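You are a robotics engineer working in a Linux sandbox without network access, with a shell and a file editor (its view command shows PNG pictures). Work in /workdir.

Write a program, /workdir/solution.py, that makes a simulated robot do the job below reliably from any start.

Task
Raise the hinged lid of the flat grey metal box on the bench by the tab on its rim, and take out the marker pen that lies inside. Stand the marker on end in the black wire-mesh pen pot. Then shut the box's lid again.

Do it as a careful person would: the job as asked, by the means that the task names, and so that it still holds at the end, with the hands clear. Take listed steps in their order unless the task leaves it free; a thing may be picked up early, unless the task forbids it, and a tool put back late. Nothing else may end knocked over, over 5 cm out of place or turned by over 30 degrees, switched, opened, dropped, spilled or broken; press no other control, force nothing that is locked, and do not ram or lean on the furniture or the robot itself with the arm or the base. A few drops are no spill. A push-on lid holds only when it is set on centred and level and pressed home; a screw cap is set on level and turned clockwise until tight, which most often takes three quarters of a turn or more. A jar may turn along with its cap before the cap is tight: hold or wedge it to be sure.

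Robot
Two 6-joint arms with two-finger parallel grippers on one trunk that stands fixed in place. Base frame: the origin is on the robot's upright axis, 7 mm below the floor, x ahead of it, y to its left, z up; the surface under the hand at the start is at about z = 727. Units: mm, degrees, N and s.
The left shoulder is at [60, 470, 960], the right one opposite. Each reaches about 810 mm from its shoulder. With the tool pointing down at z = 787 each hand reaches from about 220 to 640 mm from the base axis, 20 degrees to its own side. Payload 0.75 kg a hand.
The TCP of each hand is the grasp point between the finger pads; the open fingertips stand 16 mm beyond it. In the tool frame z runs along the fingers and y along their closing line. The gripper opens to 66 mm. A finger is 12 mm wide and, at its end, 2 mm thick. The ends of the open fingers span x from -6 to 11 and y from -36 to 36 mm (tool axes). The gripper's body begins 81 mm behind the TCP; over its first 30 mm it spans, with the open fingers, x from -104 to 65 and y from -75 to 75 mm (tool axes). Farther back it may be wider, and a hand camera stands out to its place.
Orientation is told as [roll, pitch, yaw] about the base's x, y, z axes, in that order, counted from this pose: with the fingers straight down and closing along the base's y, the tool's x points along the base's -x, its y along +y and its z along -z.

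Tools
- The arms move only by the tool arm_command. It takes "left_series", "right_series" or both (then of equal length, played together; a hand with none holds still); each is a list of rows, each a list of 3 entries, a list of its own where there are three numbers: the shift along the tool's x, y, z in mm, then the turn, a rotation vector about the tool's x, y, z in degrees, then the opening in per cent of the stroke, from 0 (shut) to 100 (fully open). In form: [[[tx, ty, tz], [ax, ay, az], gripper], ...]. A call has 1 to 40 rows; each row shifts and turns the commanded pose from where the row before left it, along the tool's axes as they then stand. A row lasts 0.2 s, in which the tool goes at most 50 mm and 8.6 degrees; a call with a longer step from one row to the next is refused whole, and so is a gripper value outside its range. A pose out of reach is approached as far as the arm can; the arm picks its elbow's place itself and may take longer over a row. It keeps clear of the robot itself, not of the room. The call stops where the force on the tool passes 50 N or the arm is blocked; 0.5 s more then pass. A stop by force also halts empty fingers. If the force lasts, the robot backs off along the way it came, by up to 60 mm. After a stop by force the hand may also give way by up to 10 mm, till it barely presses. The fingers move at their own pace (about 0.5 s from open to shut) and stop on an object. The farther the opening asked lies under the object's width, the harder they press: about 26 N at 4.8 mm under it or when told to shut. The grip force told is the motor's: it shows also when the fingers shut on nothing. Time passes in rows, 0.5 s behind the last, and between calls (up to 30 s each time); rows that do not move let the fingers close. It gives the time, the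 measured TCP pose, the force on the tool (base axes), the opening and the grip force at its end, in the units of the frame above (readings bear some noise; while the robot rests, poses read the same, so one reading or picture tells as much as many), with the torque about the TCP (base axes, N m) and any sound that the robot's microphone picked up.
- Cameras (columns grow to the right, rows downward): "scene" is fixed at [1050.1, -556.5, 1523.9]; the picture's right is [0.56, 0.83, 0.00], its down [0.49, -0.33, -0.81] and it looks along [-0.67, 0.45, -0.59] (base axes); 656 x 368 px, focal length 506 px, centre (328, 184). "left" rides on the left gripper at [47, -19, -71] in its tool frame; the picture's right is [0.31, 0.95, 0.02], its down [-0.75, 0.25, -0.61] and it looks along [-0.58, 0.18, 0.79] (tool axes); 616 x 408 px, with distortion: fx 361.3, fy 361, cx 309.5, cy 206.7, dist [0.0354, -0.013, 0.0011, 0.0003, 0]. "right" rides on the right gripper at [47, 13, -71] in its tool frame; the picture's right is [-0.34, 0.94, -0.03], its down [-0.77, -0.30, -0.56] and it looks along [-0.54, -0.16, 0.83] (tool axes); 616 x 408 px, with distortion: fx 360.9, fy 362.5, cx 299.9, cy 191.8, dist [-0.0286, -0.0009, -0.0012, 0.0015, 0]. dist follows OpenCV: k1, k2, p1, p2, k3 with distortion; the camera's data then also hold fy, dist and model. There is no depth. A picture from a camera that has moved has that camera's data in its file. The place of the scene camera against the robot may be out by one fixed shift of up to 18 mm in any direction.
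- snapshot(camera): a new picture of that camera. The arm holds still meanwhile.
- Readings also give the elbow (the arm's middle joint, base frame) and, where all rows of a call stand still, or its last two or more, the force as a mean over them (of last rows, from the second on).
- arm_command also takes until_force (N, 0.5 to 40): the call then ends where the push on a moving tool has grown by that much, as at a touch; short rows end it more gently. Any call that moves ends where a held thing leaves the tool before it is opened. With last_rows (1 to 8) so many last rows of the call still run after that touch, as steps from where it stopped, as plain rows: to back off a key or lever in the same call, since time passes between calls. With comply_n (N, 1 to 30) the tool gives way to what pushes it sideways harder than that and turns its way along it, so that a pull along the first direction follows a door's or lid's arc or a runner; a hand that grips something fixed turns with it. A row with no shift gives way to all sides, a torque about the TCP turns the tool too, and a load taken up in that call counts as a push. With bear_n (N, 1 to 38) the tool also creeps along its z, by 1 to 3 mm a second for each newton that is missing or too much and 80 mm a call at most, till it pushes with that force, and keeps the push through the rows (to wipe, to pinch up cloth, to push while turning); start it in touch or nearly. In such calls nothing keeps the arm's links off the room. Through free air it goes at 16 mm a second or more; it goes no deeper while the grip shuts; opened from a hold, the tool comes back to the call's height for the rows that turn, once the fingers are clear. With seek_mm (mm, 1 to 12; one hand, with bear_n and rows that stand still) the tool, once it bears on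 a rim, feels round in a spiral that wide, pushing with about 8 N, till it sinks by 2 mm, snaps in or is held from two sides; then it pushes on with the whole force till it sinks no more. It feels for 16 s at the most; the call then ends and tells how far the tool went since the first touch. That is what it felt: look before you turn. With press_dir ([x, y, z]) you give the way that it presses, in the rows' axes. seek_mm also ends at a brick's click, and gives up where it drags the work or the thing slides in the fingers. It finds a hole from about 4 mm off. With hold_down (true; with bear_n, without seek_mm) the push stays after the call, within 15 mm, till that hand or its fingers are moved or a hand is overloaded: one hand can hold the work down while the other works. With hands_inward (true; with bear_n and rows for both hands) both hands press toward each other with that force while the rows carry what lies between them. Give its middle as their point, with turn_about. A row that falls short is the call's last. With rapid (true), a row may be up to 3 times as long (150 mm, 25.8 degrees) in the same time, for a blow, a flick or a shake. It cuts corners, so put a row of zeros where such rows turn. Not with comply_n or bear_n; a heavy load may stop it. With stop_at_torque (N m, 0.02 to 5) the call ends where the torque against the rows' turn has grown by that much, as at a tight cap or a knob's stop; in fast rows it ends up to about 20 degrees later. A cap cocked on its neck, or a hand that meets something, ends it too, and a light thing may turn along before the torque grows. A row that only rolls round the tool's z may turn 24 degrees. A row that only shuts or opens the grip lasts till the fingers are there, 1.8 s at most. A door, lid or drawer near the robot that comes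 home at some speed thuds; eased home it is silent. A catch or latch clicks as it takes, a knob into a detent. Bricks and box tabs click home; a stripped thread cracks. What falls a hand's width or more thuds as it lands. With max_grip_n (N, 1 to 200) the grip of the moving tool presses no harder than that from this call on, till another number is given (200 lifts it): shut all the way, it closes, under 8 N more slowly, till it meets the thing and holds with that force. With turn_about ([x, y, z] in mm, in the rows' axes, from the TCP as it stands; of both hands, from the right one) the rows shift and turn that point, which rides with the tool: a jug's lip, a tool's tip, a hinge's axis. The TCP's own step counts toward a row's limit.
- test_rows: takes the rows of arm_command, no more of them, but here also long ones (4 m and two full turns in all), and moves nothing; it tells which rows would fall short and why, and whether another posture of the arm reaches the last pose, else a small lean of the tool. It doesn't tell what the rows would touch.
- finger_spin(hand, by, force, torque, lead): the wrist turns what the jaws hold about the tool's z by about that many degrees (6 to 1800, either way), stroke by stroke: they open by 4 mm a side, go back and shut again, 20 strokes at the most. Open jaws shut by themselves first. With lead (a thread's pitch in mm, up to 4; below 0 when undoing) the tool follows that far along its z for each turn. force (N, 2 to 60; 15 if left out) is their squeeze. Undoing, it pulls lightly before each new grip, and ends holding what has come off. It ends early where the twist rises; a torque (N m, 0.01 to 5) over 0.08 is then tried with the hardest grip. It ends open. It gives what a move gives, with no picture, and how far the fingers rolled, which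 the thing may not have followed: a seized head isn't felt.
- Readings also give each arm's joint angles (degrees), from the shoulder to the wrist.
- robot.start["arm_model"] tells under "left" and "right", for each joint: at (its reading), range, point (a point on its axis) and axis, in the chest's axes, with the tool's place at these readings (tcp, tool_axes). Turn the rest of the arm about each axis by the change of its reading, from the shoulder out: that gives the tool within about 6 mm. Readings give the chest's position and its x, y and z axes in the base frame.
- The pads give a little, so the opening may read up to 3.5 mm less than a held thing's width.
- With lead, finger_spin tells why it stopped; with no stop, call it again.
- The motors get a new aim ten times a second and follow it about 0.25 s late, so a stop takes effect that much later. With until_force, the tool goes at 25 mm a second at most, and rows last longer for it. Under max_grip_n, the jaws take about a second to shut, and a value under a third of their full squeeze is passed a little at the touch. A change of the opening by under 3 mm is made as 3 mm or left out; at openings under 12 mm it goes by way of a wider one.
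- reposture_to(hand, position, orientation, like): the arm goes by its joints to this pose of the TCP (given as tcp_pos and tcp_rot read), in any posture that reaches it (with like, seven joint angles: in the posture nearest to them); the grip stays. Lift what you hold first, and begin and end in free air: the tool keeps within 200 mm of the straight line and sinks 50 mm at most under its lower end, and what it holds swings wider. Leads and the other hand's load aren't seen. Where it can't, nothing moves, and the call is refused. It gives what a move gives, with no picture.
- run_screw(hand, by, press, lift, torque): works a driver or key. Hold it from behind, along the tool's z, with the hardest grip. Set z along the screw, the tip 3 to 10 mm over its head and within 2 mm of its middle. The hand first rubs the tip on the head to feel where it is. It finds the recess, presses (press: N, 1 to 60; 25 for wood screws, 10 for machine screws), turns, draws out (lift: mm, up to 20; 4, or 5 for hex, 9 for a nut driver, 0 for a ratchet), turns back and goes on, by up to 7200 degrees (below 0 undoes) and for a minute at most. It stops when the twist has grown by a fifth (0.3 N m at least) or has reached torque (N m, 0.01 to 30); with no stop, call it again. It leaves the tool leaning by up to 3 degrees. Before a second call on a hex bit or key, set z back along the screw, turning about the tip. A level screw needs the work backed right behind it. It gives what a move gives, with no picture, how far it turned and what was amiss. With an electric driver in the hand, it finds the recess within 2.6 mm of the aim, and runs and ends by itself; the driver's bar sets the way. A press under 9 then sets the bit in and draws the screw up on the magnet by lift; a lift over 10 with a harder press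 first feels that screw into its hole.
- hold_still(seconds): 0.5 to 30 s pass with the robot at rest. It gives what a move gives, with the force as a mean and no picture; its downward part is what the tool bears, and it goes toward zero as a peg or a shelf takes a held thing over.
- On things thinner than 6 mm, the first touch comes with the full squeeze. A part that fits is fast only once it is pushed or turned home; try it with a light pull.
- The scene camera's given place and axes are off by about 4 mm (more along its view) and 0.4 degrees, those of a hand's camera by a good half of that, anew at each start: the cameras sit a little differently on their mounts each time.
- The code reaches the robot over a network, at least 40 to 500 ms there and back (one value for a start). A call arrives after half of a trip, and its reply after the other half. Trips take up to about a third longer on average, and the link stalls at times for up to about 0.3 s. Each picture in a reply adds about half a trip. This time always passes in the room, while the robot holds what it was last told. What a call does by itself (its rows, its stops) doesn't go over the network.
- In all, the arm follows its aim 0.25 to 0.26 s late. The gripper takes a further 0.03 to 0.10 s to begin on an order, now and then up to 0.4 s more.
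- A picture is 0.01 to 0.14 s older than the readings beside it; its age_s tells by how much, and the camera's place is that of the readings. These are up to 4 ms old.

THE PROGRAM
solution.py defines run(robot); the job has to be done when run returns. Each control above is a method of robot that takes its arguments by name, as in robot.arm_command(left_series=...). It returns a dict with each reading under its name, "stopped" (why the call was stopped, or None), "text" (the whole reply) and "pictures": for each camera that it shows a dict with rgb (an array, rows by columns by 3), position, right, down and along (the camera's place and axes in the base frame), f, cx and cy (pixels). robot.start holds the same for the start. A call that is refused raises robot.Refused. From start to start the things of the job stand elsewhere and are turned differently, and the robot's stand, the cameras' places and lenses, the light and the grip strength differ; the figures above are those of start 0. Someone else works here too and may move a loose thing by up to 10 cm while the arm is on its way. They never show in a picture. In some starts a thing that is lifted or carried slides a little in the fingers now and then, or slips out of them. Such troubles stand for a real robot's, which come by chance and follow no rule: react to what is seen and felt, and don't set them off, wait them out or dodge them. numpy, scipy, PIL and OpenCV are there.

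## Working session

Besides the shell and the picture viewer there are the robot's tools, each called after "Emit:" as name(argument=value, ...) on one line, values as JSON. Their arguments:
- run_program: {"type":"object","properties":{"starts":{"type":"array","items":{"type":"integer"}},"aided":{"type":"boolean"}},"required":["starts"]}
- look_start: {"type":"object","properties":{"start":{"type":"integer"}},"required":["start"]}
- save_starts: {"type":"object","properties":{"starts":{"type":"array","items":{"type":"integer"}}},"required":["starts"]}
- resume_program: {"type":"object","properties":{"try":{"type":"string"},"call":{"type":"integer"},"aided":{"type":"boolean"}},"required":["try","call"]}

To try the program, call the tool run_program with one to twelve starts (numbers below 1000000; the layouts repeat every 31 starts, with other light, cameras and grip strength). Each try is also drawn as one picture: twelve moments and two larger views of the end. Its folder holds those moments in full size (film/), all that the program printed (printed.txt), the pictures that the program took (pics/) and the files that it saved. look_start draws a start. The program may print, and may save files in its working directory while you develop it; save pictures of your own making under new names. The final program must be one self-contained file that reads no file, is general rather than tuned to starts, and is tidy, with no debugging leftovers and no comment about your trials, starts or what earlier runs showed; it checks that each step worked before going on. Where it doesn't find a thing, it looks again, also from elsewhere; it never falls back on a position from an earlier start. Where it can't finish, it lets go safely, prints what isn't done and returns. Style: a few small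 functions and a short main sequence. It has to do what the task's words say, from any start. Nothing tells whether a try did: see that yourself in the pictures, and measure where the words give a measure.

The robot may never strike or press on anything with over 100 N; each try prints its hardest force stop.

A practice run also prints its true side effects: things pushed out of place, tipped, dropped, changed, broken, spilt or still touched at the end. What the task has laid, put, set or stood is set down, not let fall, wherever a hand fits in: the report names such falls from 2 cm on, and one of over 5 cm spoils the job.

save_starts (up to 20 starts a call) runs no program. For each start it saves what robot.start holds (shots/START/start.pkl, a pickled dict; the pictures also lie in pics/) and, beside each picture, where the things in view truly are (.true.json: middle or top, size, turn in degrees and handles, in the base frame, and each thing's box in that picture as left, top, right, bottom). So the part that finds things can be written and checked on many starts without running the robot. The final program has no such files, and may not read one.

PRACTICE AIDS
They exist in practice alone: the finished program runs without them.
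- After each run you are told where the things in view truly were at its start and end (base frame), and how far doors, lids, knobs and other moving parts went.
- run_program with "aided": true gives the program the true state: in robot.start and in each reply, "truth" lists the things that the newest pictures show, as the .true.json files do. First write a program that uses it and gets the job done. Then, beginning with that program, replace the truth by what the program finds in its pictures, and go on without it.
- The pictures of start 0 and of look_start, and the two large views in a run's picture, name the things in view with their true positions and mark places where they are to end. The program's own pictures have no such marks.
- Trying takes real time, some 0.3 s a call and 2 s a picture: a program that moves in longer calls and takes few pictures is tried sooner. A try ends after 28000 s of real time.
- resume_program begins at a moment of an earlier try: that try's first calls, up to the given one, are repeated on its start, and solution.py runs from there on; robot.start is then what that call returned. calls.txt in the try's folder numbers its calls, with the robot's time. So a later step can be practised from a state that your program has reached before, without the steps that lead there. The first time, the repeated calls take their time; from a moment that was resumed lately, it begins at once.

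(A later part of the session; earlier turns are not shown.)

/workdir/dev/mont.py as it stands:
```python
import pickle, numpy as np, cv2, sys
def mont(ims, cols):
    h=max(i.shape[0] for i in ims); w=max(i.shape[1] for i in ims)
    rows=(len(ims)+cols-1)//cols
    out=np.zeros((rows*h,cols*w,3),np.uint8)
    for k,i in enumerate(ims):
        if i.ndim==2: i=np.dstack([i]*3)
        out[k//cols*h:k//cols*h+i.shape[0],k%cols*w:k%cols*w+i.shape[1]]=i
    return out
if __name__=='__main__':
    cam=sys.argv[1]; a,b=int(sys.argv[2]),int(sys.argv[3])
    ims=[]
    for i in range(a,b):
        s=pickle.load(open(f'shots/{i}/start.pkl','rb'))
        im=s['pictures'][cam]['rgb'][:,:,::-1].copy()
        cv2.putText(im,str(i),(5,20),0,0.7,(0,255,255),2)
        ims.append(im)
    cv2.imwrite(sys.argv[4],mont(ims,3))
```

View /workdir/view/a.png

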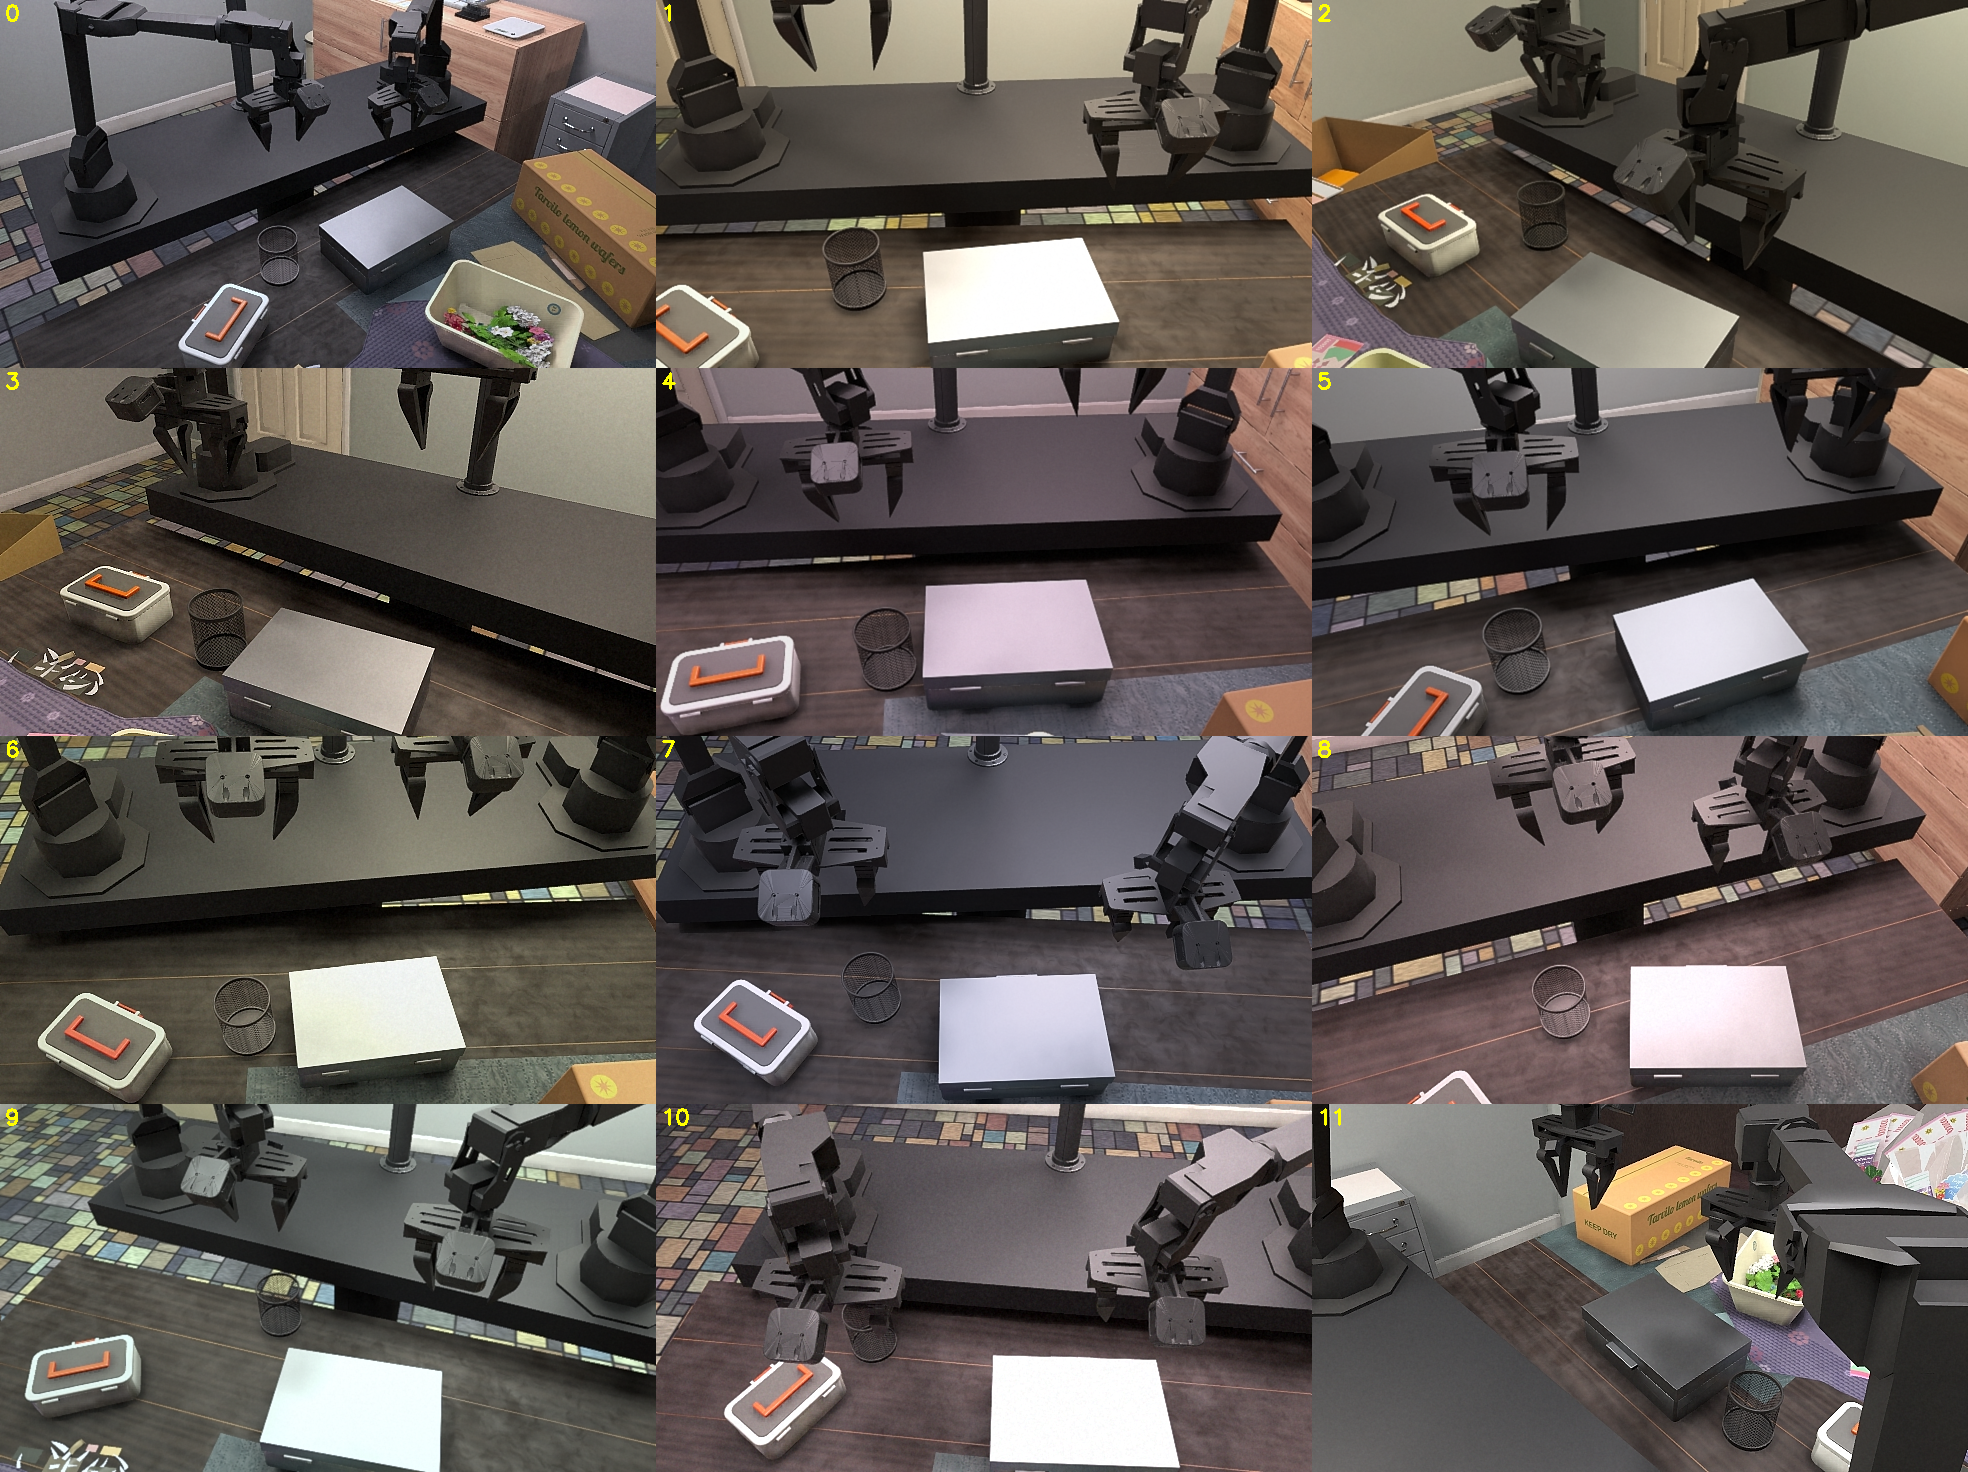

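View /workdir/view/b.png

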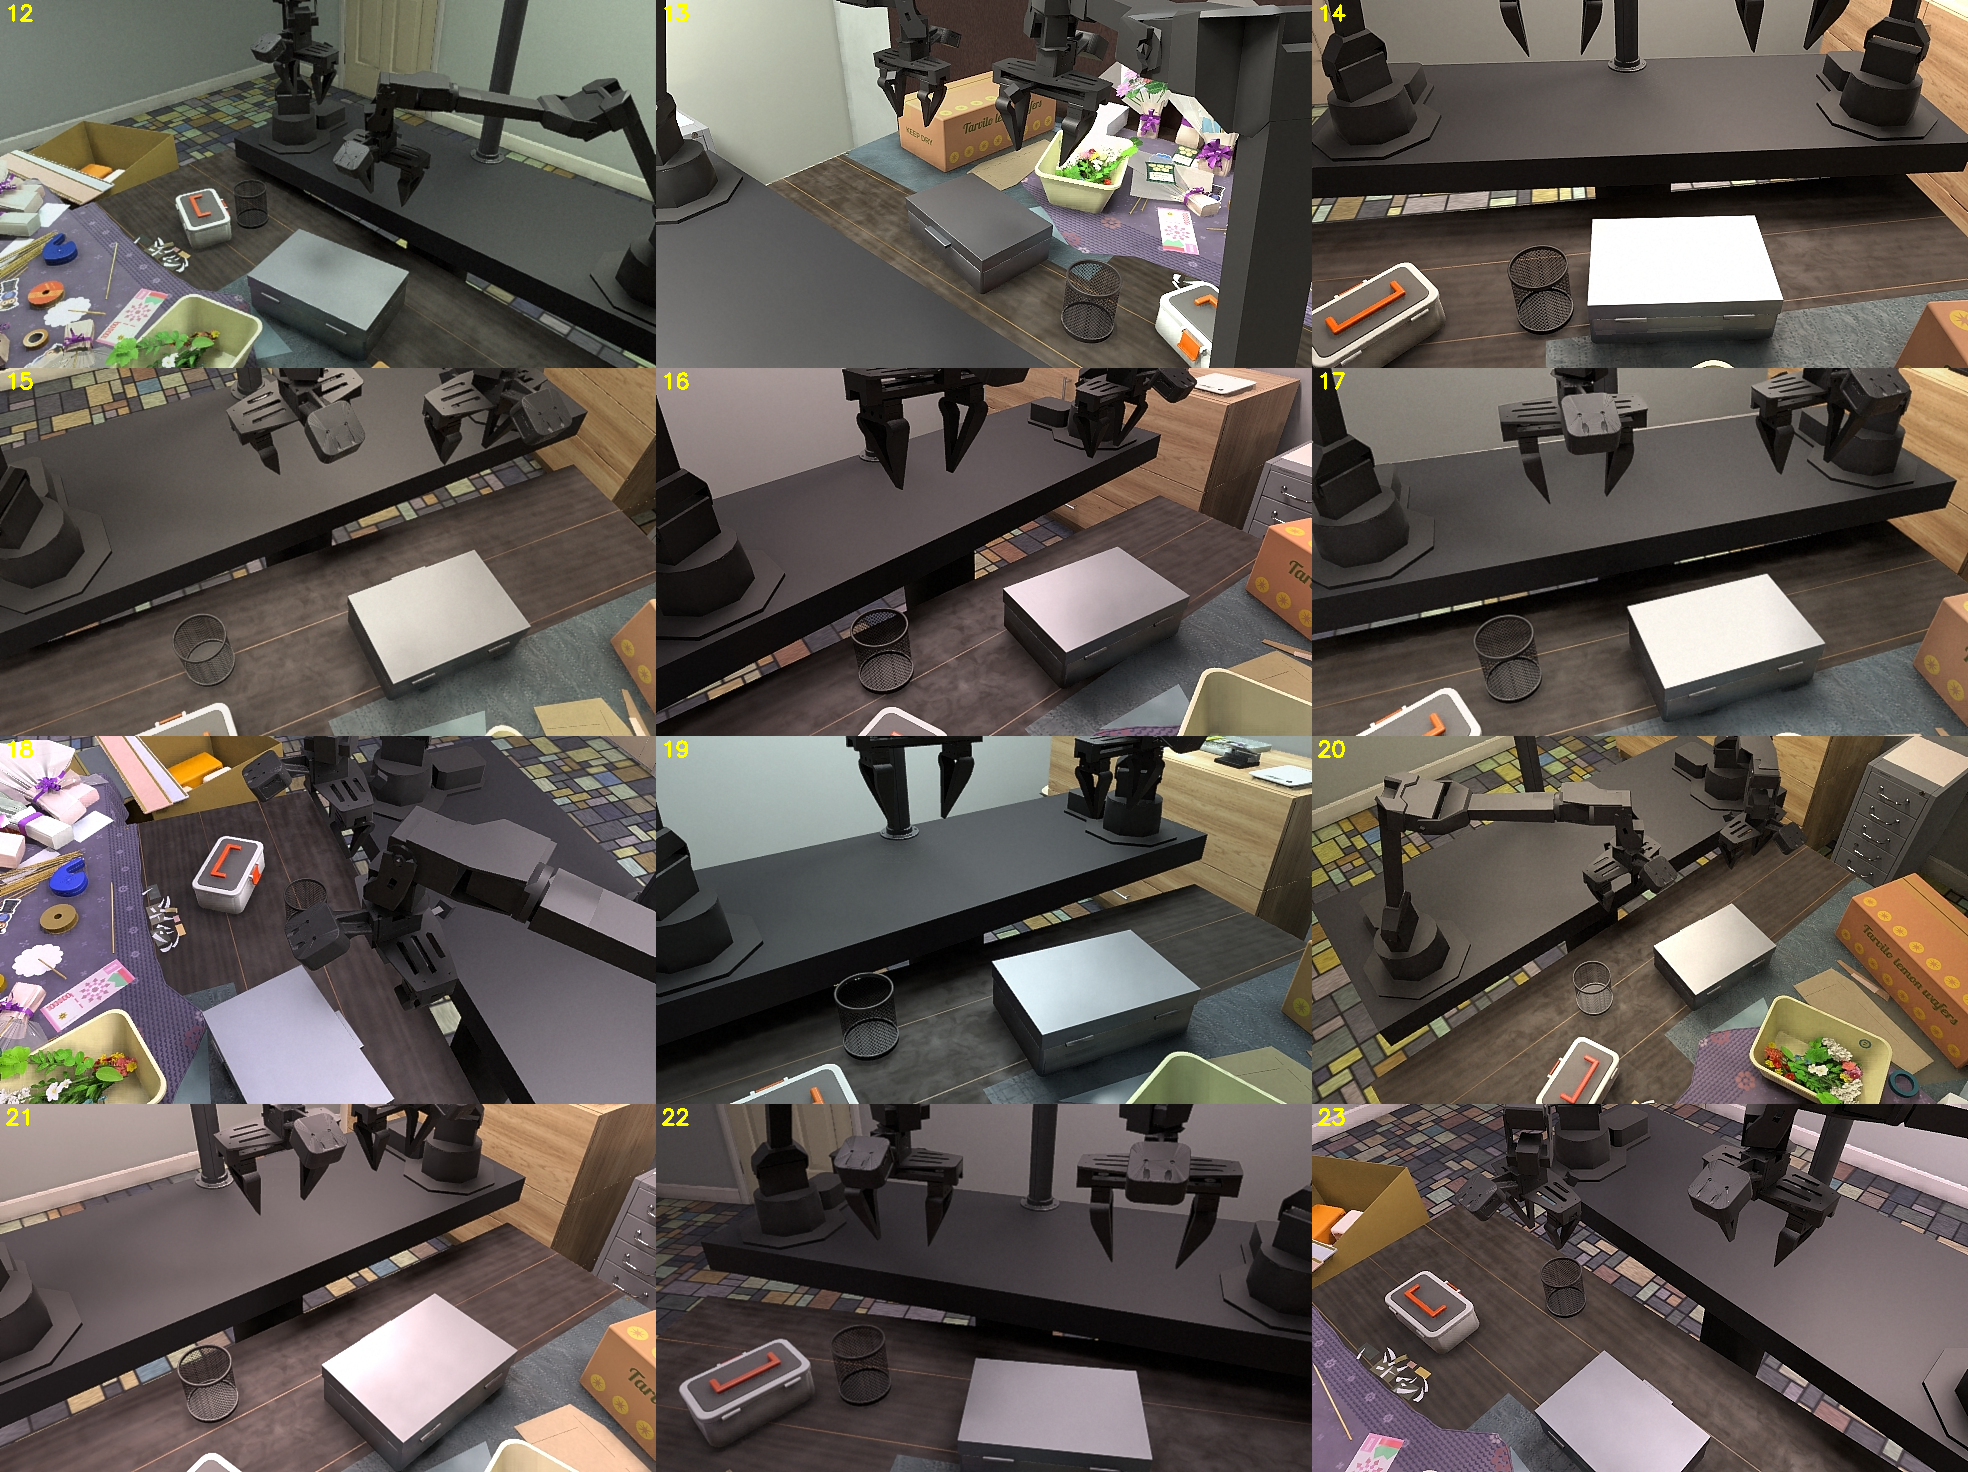

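View /workdir/view/d.png

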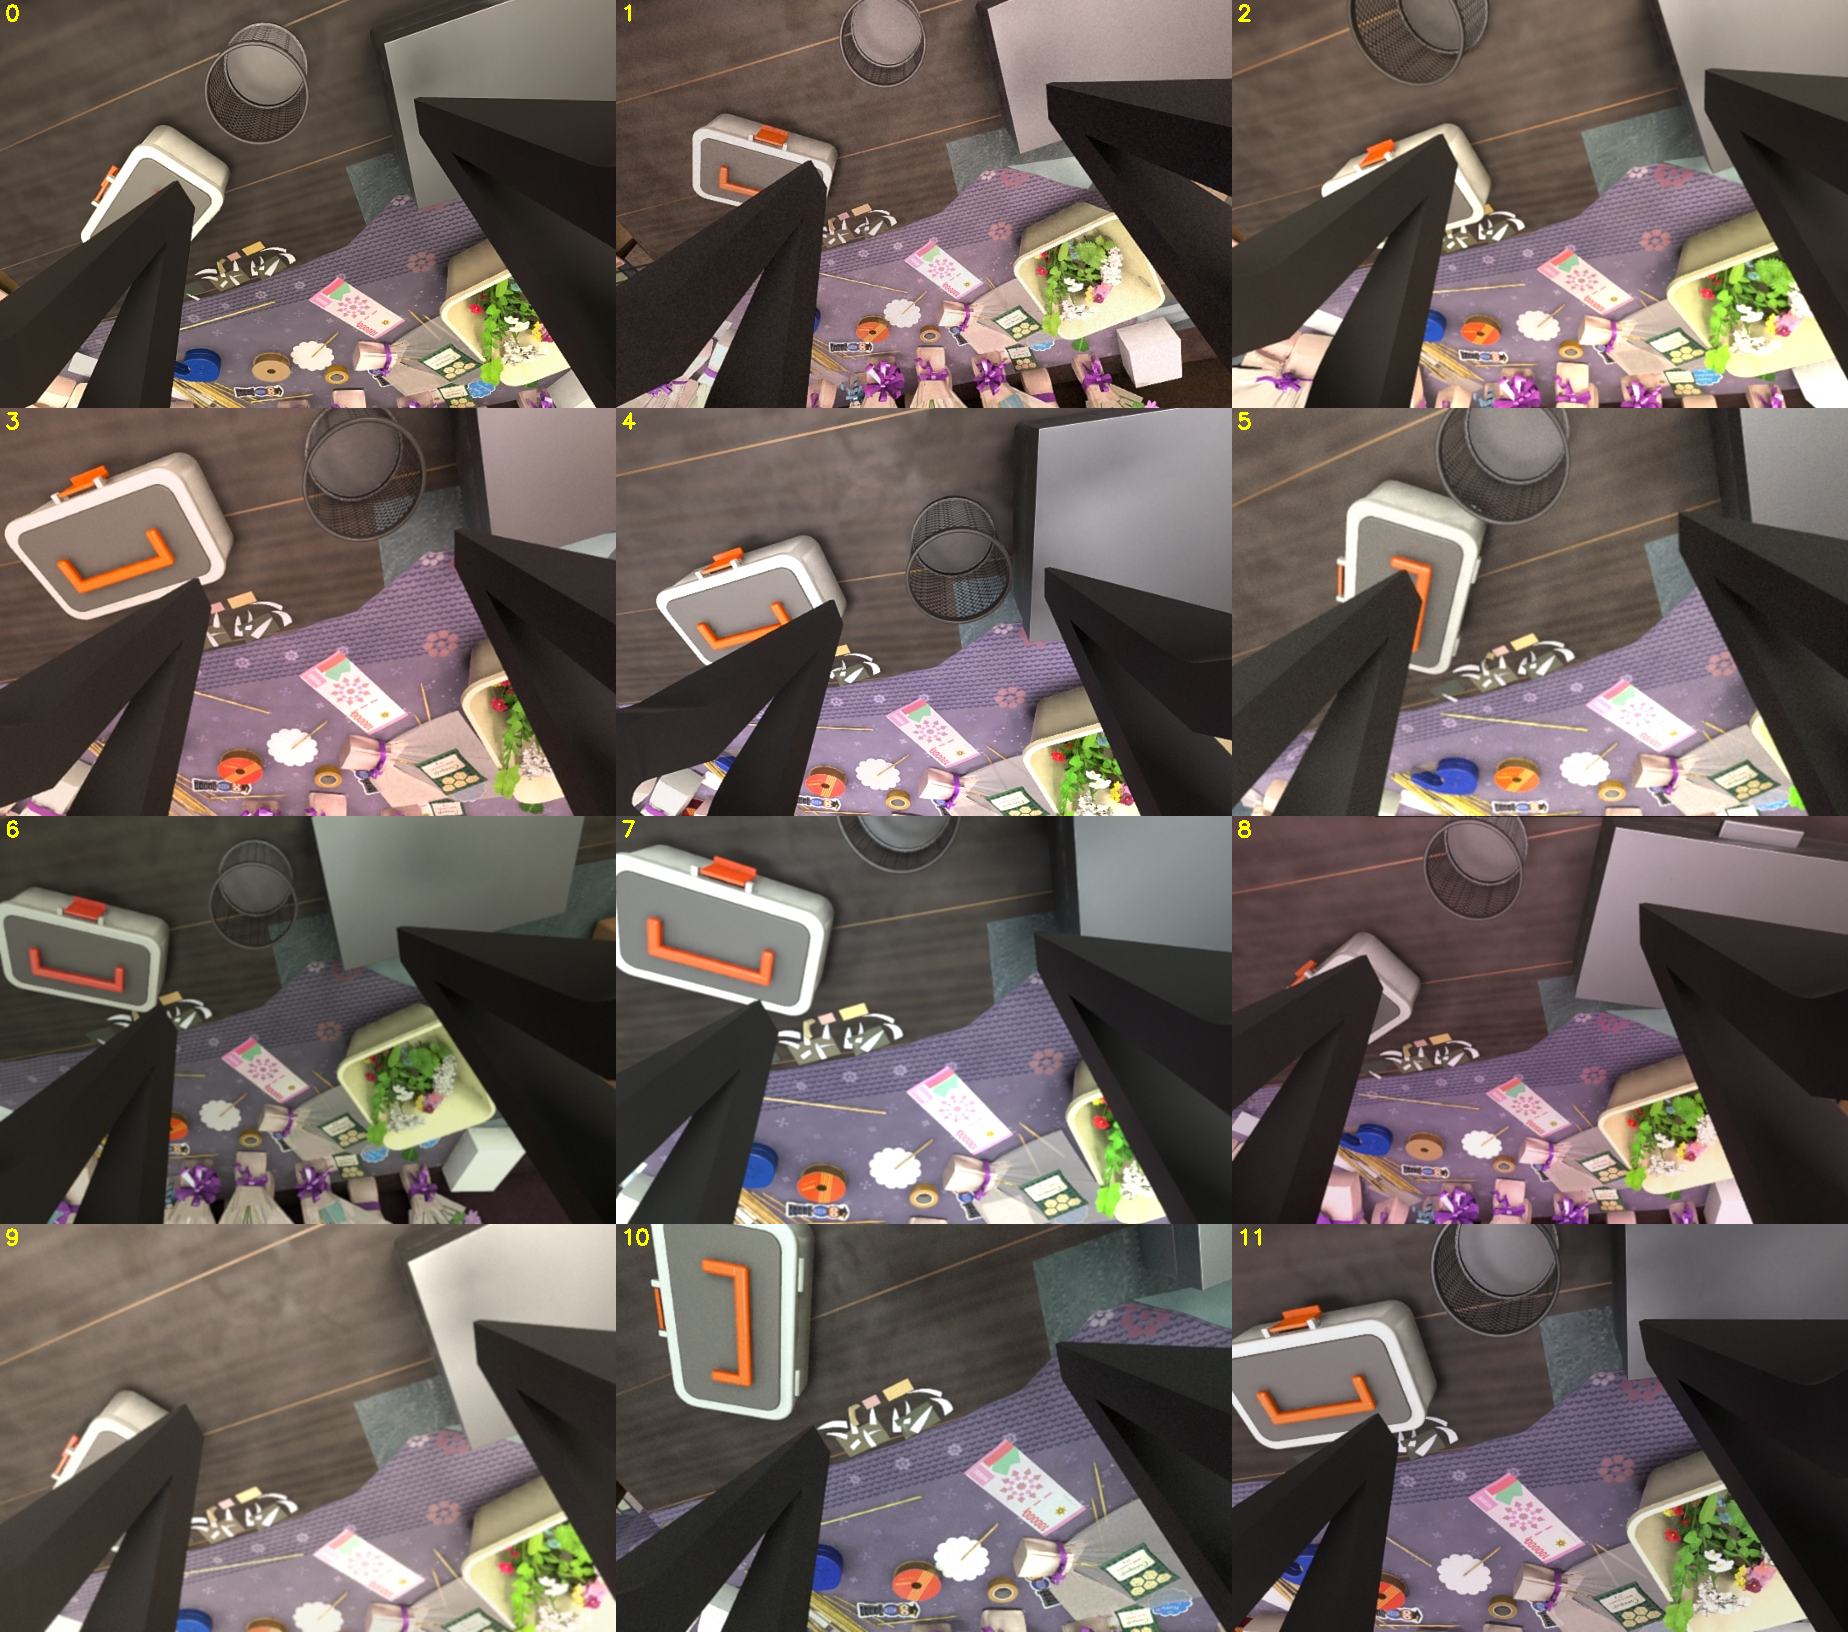

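```bash
cd /workdir; cat > dev/z.py <<'E'
import pickle, numpy as np, cv2, sys, json
sys.path.insert(0,'dev')
from mont import mont
ims=[]
for i in [11,13,26,32,37,38]:
    s=pickle.load(open(f'shots/{i}/start.pkl','rb'))
    t=json.load(open(f'shots/{i}/pics/000_scene.true.json'))['things']
    b=[x for x in t if x['name']=='cash box'][0]['box']
    cx,cy=(b[0]+b[2])//2,(b[1]+b[3])//2-10
    im=s['pictures']['scene']['rgb'][:,:,::-1]
    im=cv2.getRectSubPix(np.ascontiguousarray(im),(200,160),(cx,cy))
    im=(255*(im/255.)**0.6).astype(np.uint8)
    ims.append(cv2.resize(im,None,fx=3,fy=3,interpolation=cv2.INTER_CUBIC))
cv2.imwrite('view/a.png',mont(ims,3))
E
python3 dev/z.py
```

```text
(no output)
```

View /workdir/view/a.png

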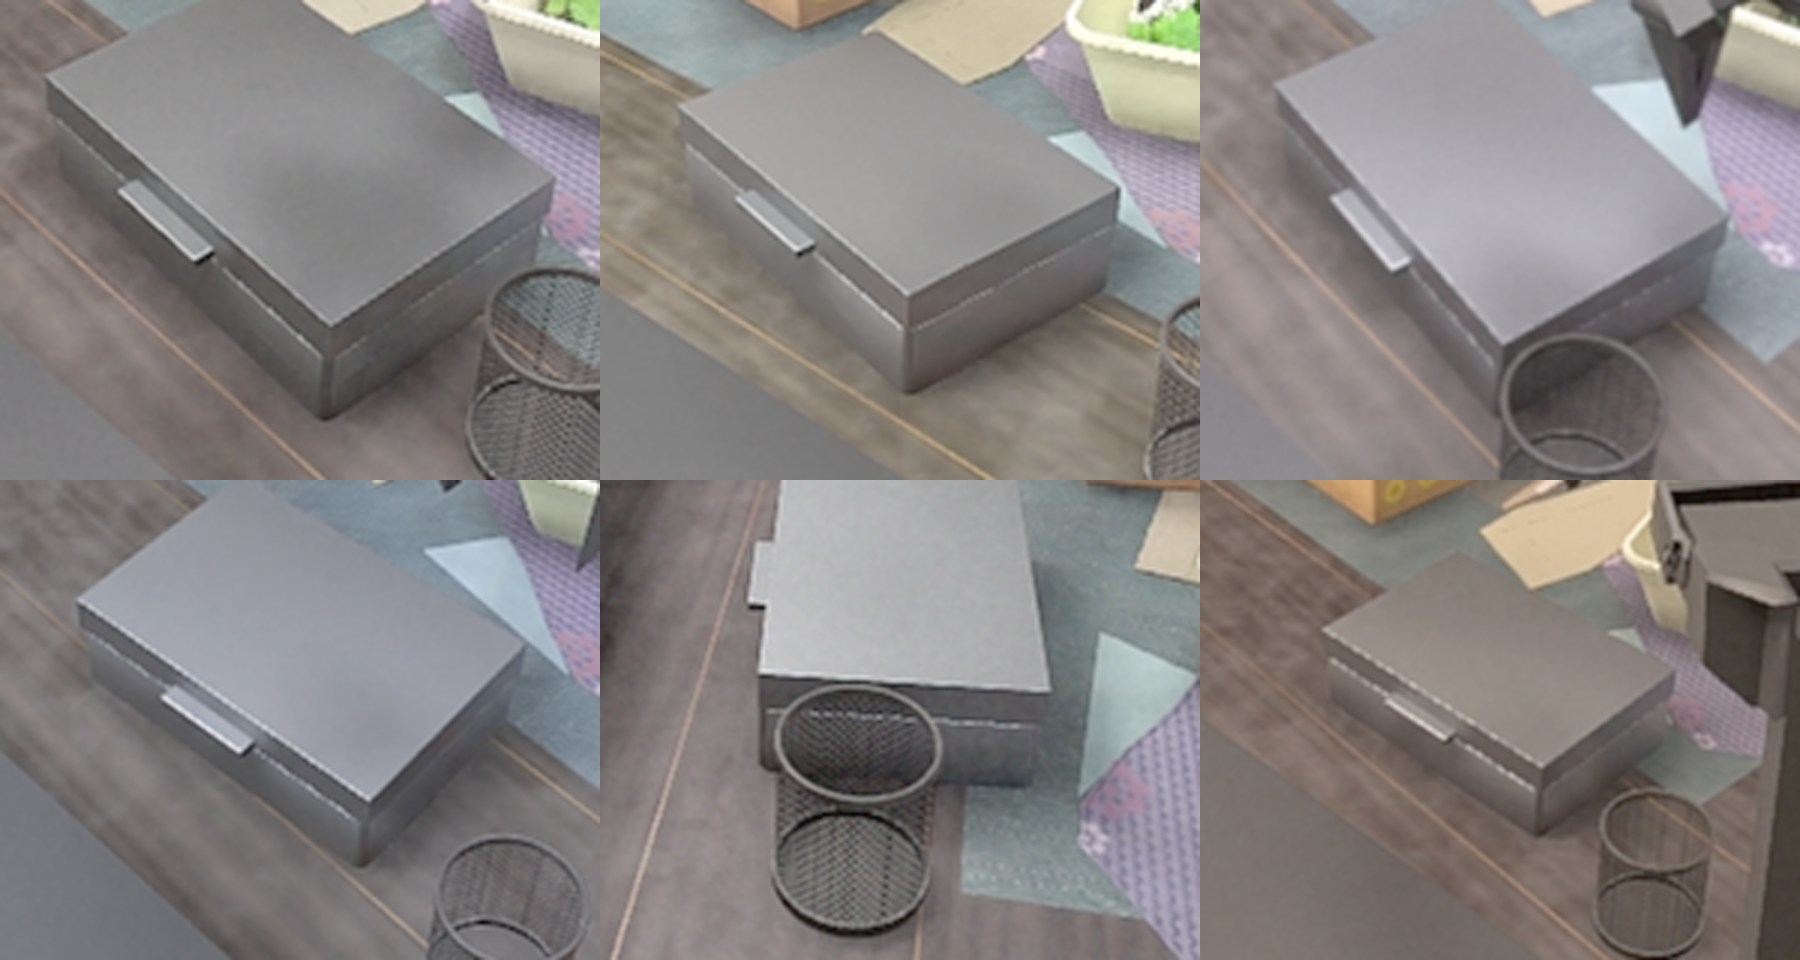

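```bash
cd /workdir; cat > dev/base0.py <<'E'
import pickle, time
import numpy as np, cv2
from scipy.spatial.transform import Rotation as Rot
DOWN=np.diag([-1.,1.,-1.])
def rpy2R(rpy): return Rot.from_euler('xyz',rpy,degrees=True).as_matrix()@DOWN
def R2rpy(R): return Rot.from_matrix(R@DOWN).as_euler('xyz',degrees=True)
LOG=[]
def dump(): pickle.dump(LOG,open('log.pkl','wb'))
class Arm:
    def __init__(s,robot,side):
        s.robot=robot; s.side=side; s.take(robot.start); s.cp=s.p.copy(); s.cR=s.R.copy(); s.g=100
    def take(s,r):
        s.r=r; s.p=np.array(r[s.side+'_tcp_pos']); s.R=rpy2R(r[s.side+'_tcp_rot'])
    def rows(s,p,R,step=40,turn=8,g=None):
        if g is not None: s.g=g
        rv=Rot.from_matrix(s.cR.T@R).as_rotvec()
        n=int(max(1,np.ceil(np.linalg.norm(p-s.cp)/step),np.ceil(np.degrees(np.linalg.norm(rv))/turn)))
        out=[]; d=(p-s.cp)/n; dR=Rot.from_rotvec(rv/n).as_matrix()
        for k in range(n):
            out.append([(s.cR.T@d).tolist(),np.degrees(rv/n).tolist(),float(s.g)]); s.cR=s.cR@dR
        s.cp=np.array(p,float)
        return out
    def send(s,rows,**kw):
        for i in range(0,len(rows),40):
            r=s.robot.arm_command(**{s.side+'_series':rows[i:i+40]},**kw); s.take(r); LOG.append(('move',s.side,s.cp.copy(),s.cR.copy(),r))
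            print(s.side,'cmd',s.cp.round(1),R2rpy(s.cR).round(1),'dp',(s.p-s.cp).round(1),'dR',np.degrees(Rot.from_matrix(s.R@s.cR.T).as_rotvec()).round(1),'F',r[s.side+'_ft_force'],'w',r[s.side+'_grip_width'],'q',r[s.side+'_joint angles'],r['stopped'],list(r['pictures']))
        return r
    def go(s,p,R,step=40,turn=8,g=None,**kw):
        return s.send(s.rows(np.array(p,float),R,step,turn,g),**kw)
def snap(robot,cam,tag=''):
    r=robot.snapshot(camera=cam); LOG.append(('snap',cam,tag,r)); return r['pictures'][cam]
E
cat dev/base0.py > solution.py; cat >> solution.py <<'E'
def run(robot):
    LOG.append(('start',robot.start))
    print([m for m in dir(robot) if not m.startswith('_')])
    L=Arm(robot,'left'); R=Arm(robot,'right')
    r=L.go([330,300,1050],rpy2R([0,0,0])); print(r['text']); print(r.keys())
    r=robot.snapshot(camera='left'); print(r['text']); print(r.keys())
    R.go(R.cp,R.cR);R.go(R.cp,R.cR)
    for p,o in [([300,-50,1080],[0,20,0]),([300,0,1000],[0,20,15]),([260,0,900],[0,0,15]),([280,20,840],[0,0,15]),([300,20,820],[0,-15,0]),([300,-30,830],[0,-15,80]),([400,-100,1000],[0,20,60]),([400,-100,1000],[0,20,110])]:
        R.go(p,rpy2R(o)); snap(robot,'right')
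    snap(robot,'scene')
    R.go(R.cp,R.cR,g=0); snap(robot,'right')
    dump()
E
```

```text
(no output)
```

Emit:
run_program(starts=[0], aided=true)

```text
start 0: the program ran to its end; ended at 18 s after 23 calls; force stops 0; side effects: none; picture: runs/003_start0/film.png
truly, at the start (base frame, mm): cash box lid middle [415.0, 23.0, 800.0], turned to -0.0 degrees (shut 0.0, open 105.0); pen pot top [349.0, -207.0, 731.0], turned -8.0 degrees; cash box middle [419.0, 23.0, 753.0], turned -87.0 degrees; pen pot middle [349.0, -207.0, 776.0], turned -8.0 degrees; orange carrying handle middle [462.0, -368.0, 797.0], turned to -0.0 degrees (shut 0.0, open 95.0); craft case lid middle [453.0, -374.0, 786.0], turned to -0.0 degrees (shut 0.0, open 112.0); orange clasp middle [407.0, -405.0, 770.0], turned to -0.0 degrees (shut 0.0, open 80.0); craft case middle [452.0, -375.0, 753.0], turned -56.0 degrees; card trimming middle [583.0, -278.0, 729.0], turned 71.0 degrees; beige film offcut middle [573.0, -304.0, 727.0], its own corners [[564.0, -291.0, 727.0], [570.0, -320.0, 727.0], [583.0, -317.0, 727.0], [577.0, -288.0, 727.0]], 100% lying open; coral blossom sprig middle [699.0, -10.0, 765.0], turned -11.0 degrees; card trimming middle [600.0, -265.0, 729.0], turned 36.0 degrees; piece of cardboard middle [688.0, 228.0, 728.0], turned -89.0 degrees; white blossom sprig middle [719.0, 65.0, 764.0], turned 57.0 degrees; pink film offcut middle [580.0, -335.0, 727.0], its own corners [[573.0, -328.0, 727.0], [576.0, -344.0, 727.0], [587.0, -342.0, 727.0], [583.0, -326.0, 727.0]], 100% lying open; card trimming middle [599.0, -302.0, 729.0], turned -15.0 degrees
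truly, at the end (base frame, mm): cash box lid middle [415.0, 23.0, 800.0], turned to -0.0 degrees (shut 0.0, open 105.0); pen pot top [349.0, -207.0, 731.0], turned -8.0 degrees; pen pot middle [349.0, -207.0, 776.0], turned -8.0 degrees; orange carrying handle middle [462.0, -368.0, 797.0], turned to -0.0 degrees (shut 0.0, open 95.0); craft case lid middle [453.0, -374.0, 786.0], turned to -0.0 degrees (shut 0.0, open 112.0); cash box middle [419.0, 23.0, 753.0], turned -87.0 degrees; orange clasp middle [407.0, -405.0, 770.0], turned to -0.0 degrees (shut 0.0, open 80.0); craft case middle [452.0, -375.0, 753.0], turned -56.0 degrees; card trimming middle [583.0, -278.0, 729.0], turned 71.0 degrees; beige film offcut middle [573.0, -304.0, 727.0], its own corners [[564.0, -291.0, 727.0], [570.0, -320.0, 727.0], [583.0, -317.0, 727.0], [577.0, -288.0, 727.0]], 100% lying open; card trimming middle [600.0, -265.0, 729.0], turned 36.0 degrees; card trimming middle [599.0, -302.0, 729.0], turned -15.0 degrees; pink film offcut middle [580.0, -335.0, 727.0], its own corners [[573.0, -328.0, 727.0], [576.0, -344.0, 727.0], [587.0, -342.0, 727.0], [583.0, -326.0, 727.0]], 100% lying open; card trimming middle [611.0, -287.0, 729.0], turned -46.0 degrees; green film offcut middle [613.0, -295.0, 728.0], its own corners [[593.0, -278.0, 728.0], [606.0, -318.0, 727.0], [632.0, -312.0, 729.0], [619.0, -270.0, 727.0]], 100% lying open; card trimming middle [605.0, -315.0, 729.0], turned -12.0 degrees
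truly, parts that move: cash box lid turns from 0 (shut) to 105 (open) degrees: -0 at the start, -0 to -0 on the way, -0 at the end; orange carrying handle turns from 0 (shut) to 95 (open) degrees: -0 at the start, -0 to -0 on the way, -0 at the end; craft case lid turns from 0 (shut) to 112 (open) degrees: -0 at the start, -0 to -0 on the way, -0 at the end; orange clasp turns from 0 (shut) to 80 (open) degrees: -0 at the start, -0 to -0 on the way, -0 at the end
 of: [200.0, -140.0]
chest position: [-0.0, -0.0, 959.8]
chest axes: [[1.0, 0.0, 0.0], [0.0, 1.0, 0.0], [0.0, 0.0, 1.0]]
dict_keys(['stopped', 'text', 'time_s', 'left_tcp_pos', 'left_tcp_rot', 'left_ft_force', 'left_wrist_torque', 'left_grip_width', 'left_finger_force', 'left_joint angles', 'left_elbow', 'right_tcp_pos', 'right_tcp_rot', 'right_ft_force', 'right_wrist_torque', 'right_grip_width', 'right_finger_force', 'right_joint angles', 'right_elbow', "left joints allow a turn about the tool's z of", 'chest position', 'chest axes', 'truth', 'pictures'])
taken
dict_keys(['stopped', 'text', 'taken', 'truth', 'pictures'])
right cmd [ 316.5 -158.8 1028.3] [-0.6  0.4  0. ] dp [-0.2 -0.2  0. ] dR [-0.1  0.1  0. ] F [-3.4, -1.5, -3.0] w 65.9 q [50.5, 9.2, 0.0, 84.4, 0.0, 87.3, 50.4] None []
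right cmd [ 316.5 -158.8 1028.3] [-0.6  0.4  0. ] dp [-0.2 -0.2  0. ] dR [-0.1  0.1  0. ] F [-2.8, -2.0, -3.0] w 65.9 q [50.5, 9.2, 0.0, 84.4, 0.0, 87.3, 50.4] None []
right cmd [ 300.  -50. 1080.] [ 0. 20.  0.] dp [ 0.  -2.6 -0.4] dR [ 0.1 -0.6 -0.3] F [-15.5, -21.5, -12.1] w 65.9 q [53.7, 41.6, 0.0, 24.2, 19.1, 124.4, 63.4] None []
right cmd [ 300.    0. 1000.] [-0. 20. 15.] dp [  1.9 -40.9  72.1] dR [  1.8  -1.  -14.3] F [-18.5, -22.2, -19.1] w 65.9 q [54.2, 44.4, 0.0, 20.2, 19.4, 124.1, 62.8] None []
right cmd [260.   0. 900.] [ 0.  0. 15.] dp [  1.7 -35.3  57.5] dR [ -1.    0.8 -13.5] F [10.4, 22.0, 1.5] w 65.9 q [65.0, 26.4, 0.0, 72.2, 0.4, 82.6, 63.4] None []
right cmd [280.  20. 840.] [ 0.  0. 15.] dp [  2.3 -44.9  72.4] dR [ -0.    0.1 -13.5] F [-9.3, -17.7, -1.3] w 65.9 q [63.4, 31.3, 0.0, 72.8, 0.2, 76.0, 61.9] None []
right cmd [300.  20. 820.] [  0. -15.  -0.] dp [  5.8 -44.4  77.3] dR [  1.1  -0.  -13.3] F [2.5, 4.1, 6.6] w 65.9 q [66.8, 31.9, 0.0, 76.2, -15.6, 69.0, 85.4] None []
right cmd [300. -30. 830.] [ -0. -15.  80.] dp [ -8.  -44.1  58.8] dR [ -1.2   0.2 -13.3] F [8.2, 15.8, -2.9] w 65.9 q [58.9, 17.9, 0.0, 100.9, 2.2, 47.6, -9.1] None []
right cmd [ 400. -100. 1000.] [-0. 20. 60.] dp [-29.  -68.6  71.1] dR [  0.9  -0.2 -13.1] F [-20.6, -19.2, -12.5] w 65.9 q [44.3, 31.8, 0.0, 43.6, -0.6, 123.9, -2.9] None []
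right cmd [ 400. -100. 1000.] [  0.  20. 110.] dp [-24.8 -64.2  57.5] dR [ -0.9   0.8 -13.9] F [18.4, 23.1, 9.0] w 65.9 q [50.4, 27.7, 0.0, 53.4, -15.3, 113.7, -50.2] None []
right cmd [ 400. -100. 1000.] [  0.  20. 110.] dp [-24.8 -64.   57.5] dR [ -1.    0.8 -13.5] F [17.0, 20.3, 7.1] w 0.0 q [50.5, 27.6, 0.0, 53.5, -15.4, 113.5, -50.6] None []
```

```bash
cd /workdir; ls -R runs/003_start0; head -40 runs/003_start0/printed.txt | cut -c1-400; cat runs/003_start0/calls.txt | cut -c1-200; python3 -c "
import pickle
L=pickle.load(open('runs/003_start0/log.pkl','rb'))
for l in L:
    if l[0]=='move': print([x for x in l[-1]['text'].split('\n') if not x.startswith(('left_','right_','chest'))])
"
```

```text
runs/003_start0:
calls.txt
film
film.png
log.pkl
pics
printed.txt
solution.py

runs/003_start0/film:
00_0s.png
01_0s.png
02_6s.png
03_6s.png
04_6s.png
05_12s.png
06_12s.png
07_17s.png
08_17s.png
09_17s.png
10_18s.png
11_18s.png

runs/003_start0/pics:
000_left.json
000_left.png
000_right.json
000_right.png
000_scene.json
000_scene.png
002_left.json
002_left.png
006_right.json
006_right.png
009_right.json
009_right.png
011_right.json
011_right.png
013_right.json
013_right.png
015_right.json
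015_right.png
018_right.json
018_right.png
020_right.json
020_right.png
022_right.json
022_right.png
023_scene.json
023_scene.png
025_right.json
025_right.png
['Refused', 'start']
left cmd [ 330.  300. 1050.] [-0.  0.  0.] dp [ 2.6 -2.6 -4. ] dR [0.1 0.3 0.1] F [12.2, -8.4, 3.5] w 65.9 q [32.3, -6.7, 0.0, 100.3, 0.1, 86.7, 32.3] None []
time_s: 1.8
left_tcp_pos: [332.6, 297.4, 1046.0]
left_tcp_rot: [0.1, 0.3, 0.1]
left_ft_force: [12.2, -8.4, 3.5]
left_wrist_torque: [-0.13, -0.31, 0.04]
left_grip_width: 65.9
left_finger_force: 0.2
left_joint angles: [32.3, -6.7, 0.0, 100.3, 0.1, 86.7, 32.3]
left_elbow: [81.1, 456.9, 1265.0]
right_tcp_pos: [316.3, -159.0, 1028.3]
right_tcp_rot: [-0.7, 0.5, 0.0]
right_ft_force: [-2.6, -1.6, -3.3]
right_wrist_torque: [0.23, -0.28, 0.0]
right_grip_width: 65.9
right_finger_force: 0.1
right_joint angles: [50.5, 9.2, 0.0, 84.4, 0.0, 87.3, 50.4]
right_elbow: [128.1, -388.1, 1247.1]
left joints allow a turn about the tool's z of: [200.0, -140.0]
chest position: [-0.0, -0.0, 959.8]
chest axes: [[1.0, 0.0, 0.0], [0.0, 1.0, 0.0], [0.0, 0.0, 1.0]]
dict_keys(['stopped', 'text', 'time_s', 'left_tcp_pos', 'left_tcp_rot', 'left_ft_force', 'left_wrist_torque', 'left_grip_width', 'left_finger_force', 'left_joint angles', 'left_elbow', 'right_tcp_pos', 'right_tcp_rot', 'right_ft_force', 'right_wrist_torque', 'right_grip_width', 'right_finger_force', 'right_joint angles', 'right_elbow', "left joints allow a turn about the tool's z of", 'chest posit
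taken
dict_keys(['stopped', 'text', 'taken', 'truth', 'pictures'])
right cmd [ 316.5 -158.8 1028.3] [-0.6  0.4  0. ] dp [-0.2 -0.2  0. ] dR [-0.1  0.1  0. ] F [-3.4, -1.5, -3.0] w 65.9 q [50.5, 9.2, 0.0, 84.4, 0.0, 87.3, 50.4] None []
right cmd [ 316.5 -158.8 1028.3] [-0.6  0.4  0. ] dp [-0.2 -0.2  0. ] dR [-0.1  0.1  0. ] F [-2.8, -2.0, -3.0] w 65.9 q [50.5, 9.2, 0.0, 84.4, 0.0, 87.3, 50.4] None []
right cmd [ 300.  -50. 1080.] [ 0. 20.  0.] dp [ 0.  -2.6 -0.4] dR [ 0.1 -0.6 -0.3] F [-15.5, -21.5, -12.1] w 65.9 q [53.7, 41.6, 0.0, 24.2, 19.1, 124.4, 63.4] None []
right cmd [ 300.    0. 1000.] [-0. 20. 15.] dp [  1.9 -40.9  72.1] dR [  1.8  -1.  -14.3] F [-18.5, -22.2, -19.1] w 65.9 q [54.2, 44.4, 0.0, 20.2, 19.4, 124.1, 62.8] None []
right cmd [260.   0. 900.] [ 0.  0. 15.] dp [  1.7 -35.3  57.5] dR [ -1.    0.8 -13.5] F [10.4, 22.0, 1.5] w 65.9 q [65.0, 26.4, 0.0, 72.2, 0.4, 82.6, 63.4] None []
right cmd [280.  20. 840.] [ 0.  0. 15.] dp [  2.3 -44.9  72.4] dR [ -0.    0.1 -13.5] F [-9.3, -17.7, -1.3] w 65.9 q [63.4, 31.3, 0.0, 72.8, 0.2, 76.0, 61.9] None []
right cmd [300.  20. 820.] [  0. -15.  -0.] dp [  5.8 -44.4  77.3] dR [  1.1  -0.  -13.3] F [2.5, 4.1, 6.6] w 65.9 q [66.8, 31.9, 0.0, 76.2, -15.6, 69.0, 85.4] None []
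right cmd [300. -30. 830.] [ -0. -15.  80.] dp [ -8.  -44.1  58.8] dR [ -1.2   0.2 -13.3] F [8.2, 15.8, -2.9] w 65.9 q [58.9, 17.9, 0.0, 100.9, 2.2, 47.6, -9.1] None []
right cmd [ 400. -100. 1000.] [-0. 20. 60.] dp [-29.  -68.6  71.1] dR [  0.9  -0.2 -13.1] F [-20.6, -19.2, -12.5] w 65.9 q [44.3, 31.8, 0.0, 43.6, -0.6, 123.9, -2.9] None []
right cmd [ 400. -100. 1000.] [  0.  20. 110.] dp [-24.8 -64.2  57.5] dR [ -0.9   0.8 -13.9] F [18.4, 23.1, 9.0] w 65.9 q [50.4, 27.7, 0.0, 53.4, -15.3, 113.7, -50.2] None []
right cmd [ 400. -100. 1000.] [  0.  20. 110.] dp [-24.8 -64.   57.5] dR [ -1.    0.8 -13.5] F [17.0, 20.3, 7.1] w 0.0 q [50.5, 27.6, 0.0, 53.5, -15.4, 113.5, -50.6] None []
1 1.8 s arm_command
2 1.8 s snapshot
3 2.7 s arm_command
4 3.4 s arm_command
5 4.8 s arm_command
6 4.9 s snapshot
7 5.7 s arm_command
8 5.8 s snapshot
9 7.1 s arm_command
10 7.1 s snapshot
11 8.2 s arm_command
12 8.2 s snapshot
13 9.4 s arm_command
14 9.5 s snapshot
15 12.4 s arm_command
16 12.5 s snapshot
17 14.4 s arm_command
18 14.5 s snapshot
19 16.5 s arm_command
20 16.6 s snapshot
21 16.7 s snapshot
22 17.9 s arm_command
23 18.0 s snapshot
['time_s: 1.8', "left joints allow a turn about the tool's z of: [200.0, -140.0]"]
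['time_s: 2.7', "right joints allow a turn about the tool's z of: [120.0, -220.0]"]
['time_s: 3.4', "right joints allow a turn about the tool's z of: [120.0, -220.0]"]
['time_s: 4.8', "right joints allow a turn about the tool's z of: [0.0, 0.0]"]
['time_s: 5.7', 'right hand out of reach, approached as far as the arm can: row 1 (row 1: joint 5 at its end (1 is at the shoulder); short by 21.0 mm and 3.0 degrees)', "right joints allow a turn about the tool's z of: [110.0, -230.0]"]
['time_s: 7.1', "right joints allow a turn about the tool's z of: [110.0, -230.0]"]
['time_s: 8.2', "right joints allow a turn about the tool's z of: [110.0, -230.0]"]
['time_s: 9.4', "right joints allow a turn about the tool's z of: [90.0, -260.0]"]
['time_s: 12.4', "right joints allow a turn about the tool's z of: [180.0, -160.0]"]
['time_s: 14.4', "right joints allow a turn about the tool's z of: [170.0, -170.0]"]
['time_s: 16.5', "right joints allow a turn about the tool's z of: [220.0, -120.0]"]
['time_s: 17.9', "right joints allow a turn about the tool's z of: [220.0, -120.0]"]
```

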